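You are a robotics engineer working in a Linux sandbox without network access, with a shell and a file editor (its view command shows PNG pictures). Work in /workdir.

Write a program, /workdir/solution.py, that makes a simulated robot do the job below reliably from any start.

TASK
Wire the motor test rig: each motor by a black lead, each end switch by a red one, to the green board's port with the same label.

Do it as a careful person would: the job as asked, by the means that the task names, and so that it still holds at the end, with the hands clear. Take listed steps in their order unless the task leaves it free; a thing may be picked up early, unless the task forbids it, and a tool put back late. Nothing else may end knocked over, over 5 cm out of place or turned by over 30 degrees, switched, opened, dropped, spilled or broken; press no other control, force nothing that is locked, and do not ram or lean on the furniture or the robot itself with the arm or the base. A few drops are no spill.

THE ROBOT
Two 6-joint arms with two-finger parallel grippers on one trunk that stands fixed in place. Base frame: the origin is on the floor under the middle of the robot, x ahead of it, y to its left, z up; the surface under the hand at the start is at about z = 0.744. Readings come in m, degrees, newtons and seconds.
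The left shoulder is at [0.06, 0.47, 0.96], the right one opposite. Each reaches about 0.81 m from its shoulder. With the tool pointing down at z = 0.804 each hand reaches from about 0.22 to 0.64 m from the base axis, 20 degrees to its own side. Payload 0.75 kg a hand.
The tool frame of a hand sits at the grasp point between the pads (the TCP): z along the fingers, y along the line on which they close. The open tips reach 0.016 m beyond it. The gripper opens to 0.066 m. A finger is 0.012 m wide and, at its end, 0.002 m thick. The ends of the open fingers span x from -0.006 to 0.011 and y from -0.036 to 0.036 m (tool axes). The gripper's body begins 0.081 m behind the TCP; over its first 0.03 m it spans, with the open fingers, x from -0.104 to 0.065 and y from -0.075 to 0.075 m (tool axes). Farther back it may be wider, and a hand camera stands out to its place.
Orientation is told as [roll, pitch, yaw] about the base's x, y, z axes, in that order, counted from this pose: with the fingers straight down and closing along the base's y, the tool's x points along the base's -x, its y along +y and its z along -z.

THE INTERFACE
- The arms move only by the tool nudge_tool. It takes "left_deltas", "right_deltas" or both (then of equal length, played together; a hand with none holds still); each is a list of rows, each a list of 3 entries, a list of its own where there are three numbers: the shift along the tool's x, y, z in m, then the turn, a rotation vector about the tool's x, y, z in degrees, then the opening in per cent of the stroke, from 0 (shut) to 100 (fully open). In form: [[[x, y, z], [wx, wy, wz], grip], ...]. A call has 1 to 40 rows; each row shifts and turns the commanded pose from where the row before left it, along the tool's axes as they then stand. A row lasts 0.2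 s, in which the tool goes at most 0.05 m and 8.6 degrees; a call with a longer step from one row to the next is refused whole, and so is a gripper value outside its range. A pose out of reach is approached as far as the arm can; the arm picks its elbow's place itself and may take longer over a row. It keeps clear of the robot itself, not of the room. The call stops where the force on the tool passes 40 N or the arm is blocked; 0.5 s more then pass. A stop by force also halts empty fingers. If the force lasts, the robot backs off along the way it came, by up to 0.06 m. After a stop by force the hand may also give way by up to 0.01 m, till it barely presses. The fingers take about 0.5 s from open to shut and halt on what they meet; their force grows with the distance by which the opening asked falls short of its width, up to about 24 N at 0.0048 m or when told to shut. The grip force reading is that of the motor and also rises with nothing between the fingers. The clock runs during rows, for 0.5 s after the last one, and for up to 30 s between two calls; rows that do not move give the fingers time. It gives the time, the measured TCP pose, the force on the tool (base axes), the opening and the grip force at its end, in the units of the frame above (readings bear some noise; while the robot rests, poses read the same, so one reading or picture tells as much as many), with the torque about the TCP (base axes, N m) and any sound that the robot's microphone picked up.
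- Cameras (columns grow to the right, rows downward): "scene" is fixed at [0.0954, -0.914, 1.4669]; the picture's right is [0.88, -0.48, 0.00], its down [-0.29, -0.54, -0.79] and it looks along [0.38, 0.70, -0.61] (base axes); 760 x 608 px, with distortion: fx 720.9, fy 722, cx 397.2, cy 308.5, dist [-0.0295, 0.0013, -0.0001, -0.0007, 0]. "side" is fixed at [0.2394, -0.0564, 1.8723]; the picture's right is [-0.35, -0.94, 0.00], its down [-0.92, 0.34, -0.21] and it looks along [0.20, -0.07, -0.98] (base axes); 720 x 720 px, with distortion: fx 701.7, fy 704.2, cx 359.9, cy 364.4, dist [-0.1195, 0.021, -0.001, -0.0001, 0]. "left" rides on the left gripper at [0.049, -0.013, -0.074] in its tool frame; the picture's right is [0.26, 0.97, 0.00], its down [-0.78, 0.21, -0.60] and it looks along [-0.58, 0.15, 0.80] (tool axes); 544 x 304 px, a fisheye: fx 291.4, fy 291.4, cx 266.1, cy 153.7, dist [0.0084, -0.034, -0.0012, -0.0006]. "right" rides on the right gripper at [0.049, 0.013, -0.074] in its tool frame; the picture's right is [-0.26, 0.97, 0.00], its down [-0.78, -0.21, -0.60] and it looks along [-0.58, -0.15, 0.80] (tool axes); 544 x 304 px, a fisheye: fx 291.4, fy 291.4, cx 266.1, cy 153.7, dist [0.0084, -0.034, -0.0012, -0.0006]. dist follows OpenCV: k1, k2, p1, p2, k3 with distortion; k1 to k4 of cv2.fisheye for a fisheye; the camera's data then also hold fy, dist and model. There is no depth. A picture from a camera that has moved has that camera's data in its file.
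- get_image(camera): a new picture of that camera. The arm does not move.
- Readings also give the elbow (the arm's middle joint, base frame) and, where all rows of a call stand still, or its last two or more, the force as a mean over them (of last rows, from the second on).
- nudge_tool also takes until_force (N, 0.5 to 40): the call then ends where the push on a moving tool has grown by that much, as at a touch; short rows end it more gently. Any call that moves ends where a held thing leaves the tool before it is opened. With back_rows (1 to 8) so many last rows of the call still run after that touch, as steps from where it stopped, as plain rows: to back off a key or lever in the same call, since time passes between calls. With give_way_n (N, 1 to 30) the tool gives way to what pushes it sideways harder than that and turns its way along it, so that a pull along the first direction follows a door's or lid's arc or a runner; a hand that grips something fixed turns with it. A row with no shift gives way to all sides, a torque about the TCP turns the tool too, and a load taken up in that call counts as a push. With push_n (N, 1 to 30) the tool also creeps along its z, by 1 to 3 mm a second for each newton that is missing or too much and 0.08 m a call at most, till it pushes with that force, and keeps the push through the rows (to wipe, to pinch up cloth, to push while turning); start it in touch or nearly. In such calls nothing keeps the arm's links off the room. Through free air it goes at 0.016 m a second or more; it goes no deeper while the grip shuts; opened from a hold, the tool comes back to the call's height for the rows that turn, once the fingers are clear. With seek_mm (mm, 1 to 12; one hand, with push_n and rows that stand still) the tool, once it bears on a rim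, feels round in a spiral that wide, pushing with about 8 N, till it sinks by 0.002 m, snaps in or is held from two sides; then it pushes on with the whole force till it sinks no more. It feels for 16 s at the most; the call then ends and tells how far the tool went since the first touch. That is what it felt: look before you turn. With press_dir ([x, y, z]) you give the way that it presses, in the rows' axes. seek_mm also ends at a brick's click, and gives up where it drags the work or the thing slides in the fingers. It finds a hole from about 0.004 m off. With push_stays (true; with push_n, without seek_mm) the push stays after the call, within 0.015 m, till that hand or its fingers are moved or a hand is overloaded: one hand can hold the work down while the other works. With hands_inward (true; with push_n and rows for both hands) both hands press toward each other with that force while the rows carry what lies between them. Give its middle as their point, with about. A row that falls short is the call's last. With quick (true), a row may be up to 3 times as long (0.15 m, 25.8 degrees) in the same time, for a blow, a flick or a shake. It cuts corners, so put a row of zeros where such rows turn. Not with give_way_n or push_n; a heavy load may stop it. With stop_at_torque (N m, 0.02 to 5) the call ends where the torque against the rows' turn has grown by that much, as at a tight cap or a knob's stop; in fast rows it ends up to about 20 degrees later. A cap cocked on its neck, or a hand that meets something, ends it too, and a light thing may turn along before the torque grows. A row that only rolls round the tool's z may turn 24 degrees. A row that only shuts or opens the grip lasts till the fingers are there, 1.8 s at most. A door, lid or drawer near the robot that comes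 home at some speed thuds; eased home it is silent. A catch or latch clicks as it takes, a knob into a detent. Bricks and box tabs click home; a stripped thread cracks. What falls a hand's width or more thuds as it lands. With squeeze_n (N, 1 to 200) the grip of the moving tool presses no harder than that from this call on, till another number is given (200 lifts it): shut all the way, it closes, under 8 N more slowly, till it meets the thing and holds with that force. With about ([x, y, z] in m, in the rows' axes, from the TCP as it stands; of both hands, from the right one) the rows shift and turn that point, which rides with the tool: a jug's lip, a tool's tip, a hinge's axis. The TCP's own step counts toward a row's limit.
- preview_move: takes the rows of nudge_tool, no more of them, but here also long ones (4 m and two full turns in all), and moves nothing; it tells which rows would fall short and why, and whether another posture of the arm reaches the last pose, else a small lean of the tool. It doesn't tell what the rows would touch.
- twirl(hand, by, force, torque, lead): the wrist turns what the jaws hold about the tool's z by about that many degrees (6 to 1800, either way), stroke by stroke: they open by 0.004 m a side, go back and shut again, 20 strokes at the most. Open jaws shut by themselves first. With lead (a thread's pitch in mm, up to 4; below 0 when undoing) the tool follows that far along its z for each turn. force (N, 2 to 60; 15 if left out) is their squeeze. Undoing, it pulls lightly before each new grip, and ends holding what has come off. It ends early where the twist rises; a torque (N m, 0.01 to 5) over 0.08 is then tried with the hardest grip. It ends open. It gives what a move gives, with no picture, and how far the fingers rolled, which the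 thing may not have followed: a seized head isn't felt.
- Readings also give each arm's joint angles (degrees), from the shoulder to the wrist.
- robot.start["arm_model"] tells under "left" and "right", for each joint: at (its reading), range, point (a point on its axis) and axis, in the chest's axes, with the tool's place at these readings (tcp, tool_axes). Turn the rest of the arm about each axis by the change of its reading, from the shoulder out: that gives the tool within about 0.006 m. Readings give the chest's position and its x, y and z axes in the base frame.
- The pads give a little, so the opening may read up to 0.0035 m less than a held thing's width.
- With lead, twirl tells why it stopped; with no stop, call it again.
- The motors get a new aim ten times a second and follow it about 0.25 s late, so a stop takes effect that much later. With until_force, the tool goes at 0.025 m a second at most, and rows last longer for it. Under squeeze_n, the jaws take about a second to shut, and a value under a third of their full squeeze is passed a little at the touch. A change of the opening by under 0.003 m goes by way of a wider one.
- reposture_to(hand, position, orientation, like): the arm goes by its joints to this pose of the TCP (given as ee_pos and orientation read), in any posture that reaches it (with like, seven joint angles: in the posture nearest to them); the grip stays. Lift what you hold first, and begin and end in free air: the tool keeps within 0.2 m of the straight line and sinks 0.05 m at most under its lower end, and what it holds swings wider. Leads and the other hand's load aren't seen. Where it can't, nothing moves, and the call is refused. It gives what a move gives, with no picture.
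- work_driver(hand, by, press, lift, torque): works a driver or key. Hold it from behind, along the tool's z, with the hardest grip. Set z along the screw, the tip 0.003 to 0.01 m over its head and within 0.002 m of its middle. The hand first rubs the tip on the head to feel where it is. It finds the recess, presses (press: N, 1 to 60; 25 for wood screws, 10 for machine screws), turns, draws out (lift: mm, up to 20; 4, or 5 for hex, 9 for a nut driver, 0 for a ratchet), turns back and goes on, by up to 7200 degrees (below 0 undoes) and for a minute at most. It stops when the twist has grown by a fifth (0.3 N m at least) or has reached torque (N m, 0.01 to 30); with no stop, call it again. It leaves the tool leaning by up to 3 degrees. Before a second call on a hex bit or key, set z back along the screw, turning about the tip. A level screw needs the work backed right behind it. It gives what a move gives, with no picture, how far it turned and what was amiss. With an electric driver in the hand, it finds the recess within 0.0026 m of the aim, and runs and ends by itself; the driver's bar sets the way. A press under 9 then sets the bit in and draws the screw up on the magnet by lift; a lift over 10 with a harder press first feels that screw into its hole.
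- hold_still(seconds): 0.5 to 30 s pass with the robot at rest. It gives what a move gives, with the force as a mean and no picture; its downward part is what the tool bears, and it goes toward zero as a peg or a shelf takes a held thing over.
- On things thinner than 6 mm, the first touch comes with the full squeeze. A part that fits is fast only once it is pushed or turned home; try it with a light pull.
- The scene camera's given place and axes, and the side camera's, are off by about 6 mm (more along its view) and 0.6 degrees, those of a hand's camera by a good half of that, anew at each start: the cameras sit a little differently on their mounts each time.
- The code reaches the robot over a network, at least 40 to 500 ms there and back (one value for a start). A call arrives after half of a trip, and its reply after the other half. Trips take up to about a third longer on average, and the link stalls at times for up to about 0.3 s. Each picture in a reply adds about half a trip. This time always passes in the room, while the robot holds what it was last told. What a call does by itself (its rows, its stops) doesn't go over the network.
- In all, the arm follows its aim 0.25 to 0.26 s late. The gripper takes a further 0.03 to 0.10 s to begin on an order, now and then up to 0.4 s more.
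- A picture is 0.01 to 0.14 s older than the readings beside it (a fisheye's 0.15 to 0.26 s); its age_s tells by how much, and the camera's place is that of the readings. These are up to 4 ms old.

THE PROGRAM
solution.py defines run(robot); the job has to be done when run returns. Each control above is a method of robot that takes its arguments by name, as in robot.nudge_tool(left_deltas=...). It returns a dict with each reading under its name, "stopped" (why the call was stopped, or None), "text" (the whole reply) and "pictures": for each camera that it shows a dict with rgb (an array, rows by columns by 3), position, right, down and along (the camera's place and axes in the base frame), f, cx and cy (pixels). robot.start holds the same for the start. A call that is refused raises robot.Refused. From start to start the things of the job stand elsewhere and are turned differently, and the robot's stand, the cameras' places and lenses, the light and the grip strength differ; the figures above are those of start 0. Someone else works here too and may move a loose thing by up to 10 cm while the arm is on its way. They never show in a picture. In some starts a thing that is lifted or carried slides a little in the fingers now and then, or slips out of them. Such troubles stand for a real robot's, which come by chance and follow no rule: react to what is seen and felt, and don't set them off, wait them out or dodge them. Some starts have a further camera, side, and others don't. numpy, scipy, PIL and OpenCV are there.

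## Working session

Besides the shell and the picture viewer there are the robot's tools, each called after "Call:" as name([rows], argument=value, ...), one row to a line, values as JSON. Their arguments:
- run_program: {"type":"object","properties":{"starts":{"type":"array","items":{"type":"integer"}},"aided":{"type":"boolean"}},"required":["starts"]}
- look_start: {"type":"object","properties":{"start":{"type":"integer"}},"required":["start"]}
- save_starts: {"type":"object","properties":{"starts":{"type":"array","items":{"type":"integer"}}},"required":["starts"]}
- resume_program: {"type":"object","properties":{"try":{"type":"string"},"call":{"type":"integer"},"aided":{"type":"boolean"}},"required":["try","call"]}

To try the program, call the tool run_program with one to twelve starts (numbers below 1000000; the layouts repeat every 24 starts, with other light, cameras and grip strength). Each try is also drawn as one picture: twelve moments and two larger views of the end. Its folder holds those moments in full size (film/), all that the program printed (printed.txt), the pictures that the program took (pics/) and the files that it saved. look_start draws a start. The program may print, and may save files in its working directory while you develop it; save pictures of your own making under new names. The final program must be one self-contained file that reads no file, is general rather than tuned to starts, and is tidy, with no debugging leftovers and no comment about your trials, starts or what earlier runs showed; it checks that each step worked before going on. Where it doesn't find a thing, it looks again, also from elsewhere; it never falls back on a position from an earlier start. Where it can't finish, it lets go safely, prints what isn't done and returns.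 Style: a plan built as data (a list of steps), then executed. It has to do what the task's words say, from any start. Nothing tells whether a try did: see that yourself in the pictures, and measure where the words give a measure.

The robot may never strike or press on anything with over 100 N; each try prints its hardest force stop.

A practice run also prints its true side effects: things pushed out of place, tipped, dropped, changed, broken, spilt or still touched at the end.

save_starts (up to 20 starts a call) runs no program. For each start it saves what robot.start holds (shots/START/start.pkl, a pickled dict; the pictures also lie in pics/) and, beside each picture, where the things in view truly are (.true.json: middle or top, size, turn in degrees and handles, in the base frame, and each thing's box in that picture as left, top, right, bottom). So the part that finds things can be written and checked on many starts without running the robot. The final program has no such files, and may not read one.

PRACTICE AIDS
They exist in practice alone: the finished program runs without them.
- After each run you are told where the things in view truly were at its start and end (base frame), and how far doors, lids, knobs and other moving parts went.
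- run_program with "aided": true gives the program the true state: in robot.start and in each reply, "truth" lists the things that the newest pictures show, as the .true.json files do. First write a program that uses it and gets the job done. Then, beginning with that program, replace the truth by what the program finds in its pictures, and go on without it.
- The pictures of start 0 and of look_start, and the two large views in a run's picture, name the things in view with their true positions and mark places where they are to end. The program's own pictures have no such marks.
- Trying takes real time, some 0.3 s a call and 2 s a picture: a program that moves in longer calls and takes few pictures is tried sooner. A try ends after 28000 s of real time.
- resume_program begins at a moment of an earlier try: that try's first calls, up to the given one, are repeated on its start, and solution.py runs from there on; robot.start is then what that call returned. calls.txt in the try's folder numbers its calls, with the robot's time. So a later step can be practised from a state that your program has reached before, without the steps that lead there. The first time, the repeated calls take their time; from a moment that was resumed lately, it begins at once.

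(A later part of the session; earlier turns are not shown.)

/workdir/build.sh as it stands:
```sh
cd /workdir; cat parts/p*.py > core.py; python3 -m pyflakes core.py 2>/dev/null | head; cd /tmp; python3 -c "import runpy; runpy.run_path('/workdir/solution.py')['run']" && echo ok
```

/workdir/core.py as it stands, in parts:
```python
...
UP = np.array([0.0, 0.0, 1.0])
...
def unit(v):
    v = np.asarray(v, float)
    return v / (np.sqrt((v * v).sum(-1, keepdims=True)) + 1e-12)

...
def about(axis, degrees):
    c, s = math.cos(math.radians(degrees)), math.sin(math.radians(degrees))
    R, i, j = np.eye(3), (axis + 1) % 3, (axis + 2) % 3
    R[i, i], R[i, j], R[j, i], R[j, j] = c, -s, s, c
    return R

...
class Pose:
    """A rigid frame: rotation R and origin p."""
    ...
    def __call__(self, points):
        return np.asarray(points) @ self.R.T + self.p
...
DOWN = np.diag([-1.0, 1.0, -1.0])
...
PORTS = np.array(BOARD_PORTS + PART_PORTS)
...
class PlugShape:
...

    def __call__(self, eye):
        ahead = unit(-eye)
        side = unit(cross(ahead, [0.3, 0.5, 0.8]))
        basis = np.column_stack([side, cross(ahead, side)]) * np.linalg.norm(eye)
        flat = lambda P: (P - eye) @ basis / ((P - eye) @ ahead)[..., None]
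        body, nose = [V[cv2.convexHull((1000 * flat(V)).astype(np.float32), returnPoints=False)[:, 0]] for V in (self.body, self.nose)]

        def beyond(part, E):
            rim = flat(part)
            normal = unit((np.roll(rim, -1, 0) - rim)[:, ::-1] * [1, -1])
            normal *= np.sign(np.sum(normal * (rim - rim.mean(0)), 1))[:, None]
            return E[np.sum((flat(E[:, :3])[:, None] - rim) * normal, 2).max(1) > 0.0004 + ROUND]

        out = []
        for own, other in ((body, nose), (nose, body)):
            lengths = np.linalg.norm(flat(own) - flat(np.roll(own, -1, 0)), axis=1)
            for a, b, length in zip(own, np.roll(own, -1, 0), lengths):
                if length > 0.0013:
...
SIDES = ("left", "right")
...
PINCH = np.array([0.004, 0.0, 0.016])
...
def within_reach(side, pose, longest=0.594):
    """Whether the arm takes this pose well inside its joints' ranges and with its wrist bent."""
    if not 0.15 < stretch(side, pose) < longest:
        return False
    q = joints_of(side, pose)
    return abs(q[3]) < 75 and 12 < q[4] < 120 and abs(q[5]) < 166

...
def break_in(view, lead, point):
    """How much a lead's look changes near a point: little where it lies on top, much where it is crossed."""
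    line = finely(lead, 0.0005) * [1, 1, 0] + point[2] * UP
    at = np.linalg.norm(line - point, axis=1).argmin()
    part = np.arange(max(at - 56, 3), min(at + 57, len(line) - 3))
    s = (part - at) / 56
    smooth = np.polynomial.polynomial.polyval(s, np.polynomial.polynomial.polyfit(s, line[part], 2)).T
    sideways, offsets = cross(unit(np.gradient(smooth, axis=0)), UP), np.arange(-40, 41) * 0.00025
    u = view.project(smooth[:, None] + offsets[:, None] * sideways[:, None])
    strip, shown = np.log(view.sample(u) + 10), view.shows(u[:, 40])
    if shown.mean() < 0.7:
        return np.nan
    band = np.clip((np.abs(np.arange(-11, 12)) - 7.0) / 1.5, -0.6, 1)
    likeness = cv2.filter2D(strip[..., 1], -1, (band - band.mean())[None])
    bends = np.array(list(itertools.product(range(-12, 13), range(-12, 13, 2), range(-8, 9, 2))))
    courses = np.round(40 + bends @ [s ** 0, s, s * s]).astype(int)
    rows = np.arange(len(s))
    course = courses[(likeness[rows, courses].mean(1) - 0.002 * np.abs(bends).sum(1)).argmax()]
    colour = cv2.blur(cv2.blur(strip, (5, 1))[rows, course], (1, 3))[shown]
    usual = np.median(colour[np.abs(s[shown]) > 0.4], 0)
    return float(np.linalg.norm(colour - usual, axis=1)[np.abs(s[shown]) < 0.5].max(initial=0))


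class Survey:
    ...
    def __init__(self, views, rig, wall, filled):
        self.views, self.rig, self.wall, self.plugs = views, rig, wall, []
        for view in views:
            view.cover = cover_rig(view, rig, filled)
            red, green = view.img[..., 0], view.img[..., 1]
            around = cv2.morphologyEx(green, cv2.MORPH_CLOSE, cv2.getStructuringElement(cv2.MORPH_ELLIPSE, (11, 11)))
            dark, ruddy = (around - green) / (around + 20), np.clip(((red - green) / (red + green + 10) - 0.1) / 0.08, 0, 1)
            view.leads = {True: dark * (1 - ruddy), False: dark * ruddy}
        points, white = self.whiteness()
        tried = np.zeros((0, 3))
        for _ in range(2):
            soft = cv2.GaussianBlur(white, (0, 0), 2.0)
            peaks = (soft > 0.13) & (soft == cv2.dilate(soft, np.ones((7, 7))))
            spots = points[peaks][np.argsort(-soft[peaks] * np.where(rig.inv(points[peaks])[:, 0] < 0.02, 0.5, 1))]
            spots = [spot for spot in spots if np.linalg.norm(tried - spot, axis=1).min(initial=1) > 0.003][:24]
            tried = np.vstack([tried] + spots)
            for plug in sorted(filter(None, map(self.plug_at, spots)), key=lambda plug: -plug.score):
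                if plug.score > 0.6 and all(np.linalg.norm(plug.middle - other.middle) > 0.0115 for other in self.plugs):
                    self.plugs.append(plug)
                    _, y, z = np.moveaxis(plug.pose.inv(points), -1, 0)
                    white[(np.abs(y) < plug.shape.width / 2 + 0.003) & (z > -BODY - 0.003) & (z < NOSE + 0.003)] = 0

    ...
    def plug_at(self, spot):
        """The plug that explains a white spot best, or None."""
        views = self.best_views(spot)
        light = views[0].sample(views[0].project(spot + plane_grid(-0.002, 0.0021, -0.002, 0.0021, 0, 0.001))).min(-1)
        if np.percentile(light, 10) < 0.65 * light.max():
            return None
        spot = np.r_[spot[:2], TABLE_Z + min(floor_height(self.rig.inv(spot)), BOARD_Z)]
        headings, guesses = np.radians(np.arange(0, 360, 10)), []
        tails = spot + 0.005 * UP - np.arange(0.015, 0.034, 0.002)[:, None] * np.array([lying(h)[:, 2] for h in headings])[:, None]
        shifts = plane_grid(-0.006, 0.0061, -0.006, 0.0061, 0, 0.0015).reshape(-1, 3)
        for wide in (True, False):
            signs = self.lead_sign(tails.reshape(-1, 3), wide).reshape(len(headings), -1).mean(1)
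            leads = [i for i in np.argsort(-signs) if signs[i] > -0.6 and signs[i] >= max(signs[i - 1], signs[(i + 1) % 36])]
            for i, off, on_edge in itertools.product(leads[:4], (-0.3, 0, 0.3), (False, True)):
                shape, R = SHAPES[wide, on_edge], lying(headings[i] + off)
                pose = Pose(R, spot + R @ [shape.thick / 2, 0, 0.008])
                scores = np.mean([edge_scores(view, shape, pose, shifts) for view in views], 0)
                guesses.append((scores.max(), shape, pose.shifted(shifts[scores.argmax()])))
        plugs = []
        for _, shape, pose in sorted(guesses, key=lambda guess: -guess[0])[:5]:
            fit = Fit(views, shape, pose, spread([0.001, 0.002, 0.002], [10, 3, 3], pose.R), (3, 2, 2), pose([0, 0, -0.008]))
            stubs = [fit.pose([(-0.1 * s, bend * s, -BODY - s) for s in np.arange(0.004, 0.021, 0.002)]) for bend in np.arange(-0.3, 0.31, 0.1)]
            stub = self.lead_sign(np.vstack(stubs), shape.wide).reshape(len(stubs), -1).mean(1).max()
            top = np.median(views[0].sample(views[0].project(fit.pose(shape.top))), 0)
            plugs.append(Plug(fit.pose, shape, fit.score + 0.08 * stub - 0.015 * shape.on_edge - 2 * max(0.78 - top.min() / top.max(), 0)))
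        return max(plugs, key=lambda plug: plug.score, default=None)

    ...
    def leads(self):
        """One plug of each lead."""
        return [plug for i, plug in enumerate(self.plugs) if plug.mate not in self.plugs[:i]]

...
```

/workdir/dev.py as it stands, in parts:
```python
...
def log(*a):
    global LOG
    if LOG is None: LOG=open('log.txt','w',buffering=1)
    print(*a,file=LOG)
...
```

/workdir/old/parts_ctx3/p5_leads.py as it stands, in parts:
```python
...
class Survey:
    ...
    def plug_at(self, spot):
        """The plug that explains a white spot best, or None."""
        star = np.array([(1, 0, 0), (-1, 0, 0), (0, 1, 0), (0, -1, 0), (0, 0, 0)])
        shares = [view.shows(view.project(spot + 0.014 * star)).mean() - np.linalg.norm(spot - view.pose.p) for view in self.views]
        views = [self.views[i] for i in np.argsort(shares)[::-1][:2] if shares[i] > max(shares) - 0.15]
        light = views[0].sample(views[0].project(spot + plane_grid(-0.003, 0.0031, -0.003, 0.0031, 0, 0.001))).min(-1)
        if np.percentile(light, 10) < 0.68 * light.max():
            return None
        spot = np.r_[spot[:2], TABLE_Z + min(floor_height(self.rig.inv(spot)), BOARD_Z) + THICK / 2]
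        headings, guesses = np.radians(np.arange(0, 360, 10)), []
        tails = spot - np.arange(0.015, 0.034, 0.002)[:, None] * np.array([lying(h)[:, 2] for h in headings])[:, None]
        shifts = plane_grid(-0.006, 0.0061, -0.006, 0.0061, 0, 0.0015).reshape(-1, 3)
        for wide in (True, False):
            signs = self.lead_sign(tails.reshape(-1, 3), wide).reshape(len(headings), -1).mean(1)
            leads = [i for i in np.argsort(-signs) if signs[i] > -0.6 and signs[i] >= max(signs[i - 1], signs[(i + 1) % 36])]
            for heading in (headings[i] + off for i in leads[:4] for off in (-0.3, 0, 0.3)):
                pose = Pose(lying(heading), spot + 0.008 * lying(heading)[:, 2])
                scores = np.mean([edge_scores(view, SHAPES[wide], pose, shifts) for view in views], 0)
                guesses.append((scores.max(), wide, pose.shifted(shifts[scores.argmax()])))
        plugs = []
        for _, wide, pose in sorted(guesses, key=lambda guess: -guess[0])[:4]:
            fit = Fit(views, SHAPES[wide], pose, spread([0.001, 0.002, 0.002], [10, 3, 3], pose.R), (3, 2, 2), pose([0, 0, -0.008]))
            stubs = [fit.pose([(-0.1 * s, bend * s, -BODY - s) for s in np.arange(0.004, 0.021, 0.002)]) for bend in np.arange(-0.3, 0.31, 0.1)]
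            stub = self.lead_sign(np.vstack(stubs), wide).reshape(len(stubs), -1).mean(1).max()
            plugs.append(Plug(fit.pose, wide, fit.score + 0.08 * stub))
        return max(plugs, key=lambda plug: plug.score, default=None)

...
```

View /workdir/v/m.png

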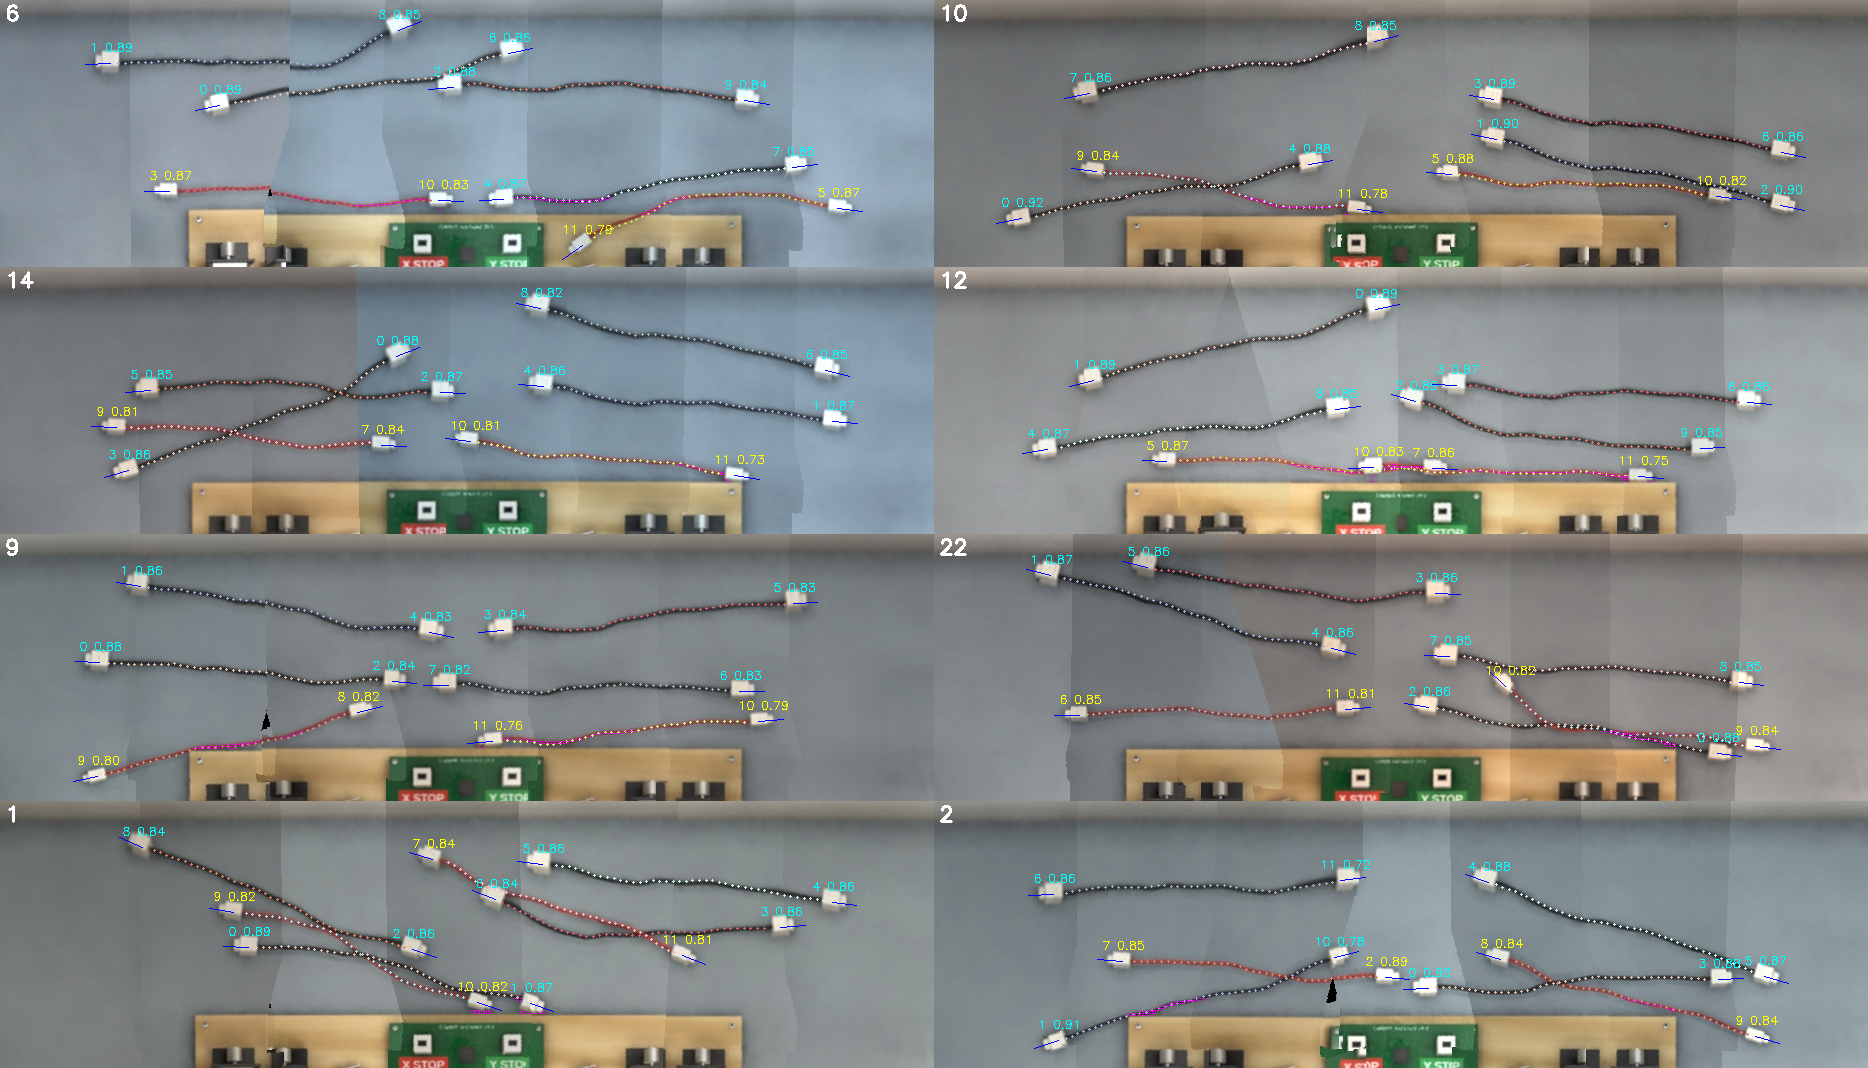

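```bash
cd /workdir; python3 - <<'E'
p='parts/p2_models.py'; s=open(p).read()
s=s.replace('''    def __call__(self, eye):
        ahead = unit(-eye)
''','''    def __call__(self, eye):
        distance = np.linalg.norm(eye)
        step = 0.08 if distance > 0.2 else 0.025
        return self.edges(*unit(np.round(eye / distance / step)) * math.exp(round(math.log(distance) / (4 * step)) * 4 * step))

    @functools.cache
    def edges(self, *eye):
        eye = np.array(eye)
        ahead = unit(-eye)
''')
open(p,'w').write(s)
p='parts/p5_leads.py'; s=open(p).read()
s=s.replace('''    usual = np.median(colour[np.abs(s[shown]) > 0.4], 0)
    return float(np.linalg.norm(colour - usual, axis=1)[np.abs(s[shown]) < 0.5].max(initial=0))
''','''    change = (colour - np.median(colour[np.abs(s[shown]) > 0.4], 0))[np.abs(s[shown]) < 0.5]
    return float(np.max(np.abs(change[:, 0] - change[:, 1]) + np.maximum(-change.mean(1), 0), initial=0))
''')
s=s.replace("plug.score > 0.6 and","plug.score > 0.64 and")
s=s.replace("itertools.product(leads[:4], (-0.3, 0, 0.3), (False, True)):","itertools.product(leads[:4], (-0.3, 0, 0.3), {False, wide}):")
s=s.replace("- 0.015 * shape.on_edge","- 0.03 * shape.on_edge").replace("key=lambda guess: -guess[0])[:5]:","key=lambda guess: -guess[0])[:4]:")
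open(p,'w').write(s)
E
sh build.sh; (python3 t2.py 0 1 2 3 4 5 6 7 8 9 > /tmp/a.txt 2>&1 &  python3 t2.py 10 11 12 13 14 16 17 20 21 22 > /tmp/b.txt 2>&1; wait); cat /tmp/a.txt /tmp/b.txt
cat > /tmp/r.py <<'E'
import sys; sys.path.insert(0,'/workdir')
from core import *
np.set_printoptions(precision=0,suppress=True,linewidth=200)
for rx in (0.325,0.377):
  for ry in (-0.236,-0.1,0.02):
    rig=Pose(np.eye(3),(rx,ry,0.74)); out=[]
    for port in range(12):
        o=''
        for side in SIDES:
            ok=[b for b in range(0,41,2) if within_reach(side,rig@Pose(DOWN,PORTS[port]+0.005*UP)@Pose(about(1,b),PINCH+about(1,b)@[0,0,0.012]).inv)]
            if ok: o+=f'{side[0]}{ok[0]}-{ok[-1]} '
        out.append(f'{port}:{o}')
    print(rx,ry,*out)
E
python3 /tmp/r.py
```

```text
ok
0 n=12 wide=8 mated=12 min 0.84 edge [] buried [] 10.3s 2.6s ['B1:0.34/r3:0.93', 'B2:0.51/r10:0.87', 'B4:0.72/r10:0.41']
1 n=12 wide=8 mated=12 min 0.78 edge [] buried [] 8.0s 2.7s ['B0:0.41/r9:0.80', 'B4:0.66/r8:0.41']
2 n=12 wide=8 mated=12 min 0.71 edge [] buried [] 9.7s 2.8s ['B0:0.34/r7:0.95', 'B1:0.37/r6:0.85']
3 n=12 wide=8 mated=12 min 0.78 edge [] buried [] 6.6s 2.7s ['B0:0.32/B2:0.20 close 0.39/0.29 close 0.67/0.08', 'B4:0.75/r5:0.49 close 0.98/0.35']
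4 n=12 wide=8 mated=12 min 0.80 edge [] buried [] 7.6s 2.6s ['B0:0.78/r8:0.33', 'B4:0.49/r10:0.37']
5 n=12 wide=8 mated=12 min 0.78 edge [] buried [] 7.1s 2.6s ['B1:0.71/r10:0.78', 'B5:0.72/r8:0.36']
6 n=12 wide=8 mated=12 min 0.79 edge [] buried [] 8.5s 2.5s []
7 n=12 wide=8 mated=12 min 0.72 edge [] buried [] 7.5s 2.5s ['B4:0.28/B5:0.22']
8 n=12 wide=8 mated=12 min 0.74 edge [] buried [] 7.0s 2.6s ['B3:0.37/B5:0.26']
9 n=12 wide=8 mated=12 min 0.74 edge [] buried [] 6.2s 2.6s []
10 n=12 wide=8 mated=12 min 0.74 edge [] buried [] 11.3s 2.6s ['B0:0.37/r9:0.85']
11 n=12 wide=8 mated=12 min 0.83 edge [] buried [] 8.3s 2.7s []
12 n=12 wide=8 mated=12 min 0.71 edge [] buried [3, 5, 10, 11] 8.8s 2.8s ['r3:0.13/r10:1.01 close 0.09/0.17']
13 n=12 wide=8 mated=12 min 0.80 edge [] buried [6, 10] 8.9s 2.7s ['B1:0.47/r6:0.95 close 0.34/1.51 close 0.17/1.45', 'B3:0.60/r6:0.84 close 0.26/1.36 close 0.79/1.48']
14 n=12 wide=8 mated=12 min 0.70 edge [] buried [] 8.5s 2.9s ['B0:0.26/B2:0.21 close 0.26/0.48 close 0.27/0.53', 'B0:0.46/r7:0.69 close 0.27/1.46']
16 n=12 wide=8 mated=12 min 0.79 edge [] buried [] 8.7s 2.6s ['B1:0.70/r4:0.41 close 0.99/0.06']
17 n=12 wide=8 mated=12 min 0.80 edge [] buried [] 8.2s 2.7s ['B0:0.35/r5:0.51 close 0.18/1.45', 'r7:0.84/B8:0.37 close 1.34/0.13']
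20 n=12 wide=8 mated=12 min 0.76 edge [] buried [6, 9] 7.9s 2.7s []
21 n=12 wide=8 mated=12 min 0.80 edge [] buried [] 8.5s 2.7s []
22 n=12 wide=8 mated=12 min 0.81 edge [] buried [] 6.3s 2.8s ['B0:0.41/r8:0.42 close 0.04/1.06', 'B0:0.51/r8:0.30 close 0.98/0.80']
0.325 -0.236 0:r0-40  1:r0-36  2:r0-30  3:r0-28  4:r0-38  5:r0-28  6:l0-40 r0-40  7:l0-40 r0-40  8:r0-22  9:r0-24  10:l18-40 r0-40  11:r0-18 
0.325 -0.1 0:l0-40 r0-40  1:l6-40 r0-40  2:r0-40  3:r0-40  4:l8-40 r0-40  5:r0-40  6:l0-40  7:l0-40  8:r0-32  9:r0-30  10:l0-40 r0-40  11:r0-32 
0.325 0.02 0:l0-40 r6-40  1:l0-40 r0-40  2:l0-40 r0-40  3:l0-40 r0-40  4:l0-40 r18-40  5:l0-40 r0-40  6:l0-32  7:l0-38  8:r0-40  9:r0-36  10:l0-40  11:r0-40 
0.377 -0.236 0:r0-38  1:r0-34  2:r0-30  3:r0-28  4:r0-38  5:r0-30  6:l0-40 r8-40  7:l0-40 r0-40  8:r0-22  9:r0-24  10:l32-40 r0-40  11:r0-20 
0.377 -0.1 0:l0-40 r0-40  1:l20-40 r0-40  2:r0-40  3:r0-40  4:l22-40 r0-40  5:r0-40  6:l0-40  7:l0-40  8:r0-32  9:r0-30  10:l0-40 r0-40  11:r0-32 
0.377 0.02 0:l0-40 r20-40  1:l0-40 r0-40  2:l0-40 r0-40  3:l0-40 r0-40  4:l0-40 r32-40  5:l12-40 r0-40  6:l0-32  7:l0-38  8:r0-40  9:r0-36  10:l0-40  11:r0-40 
```

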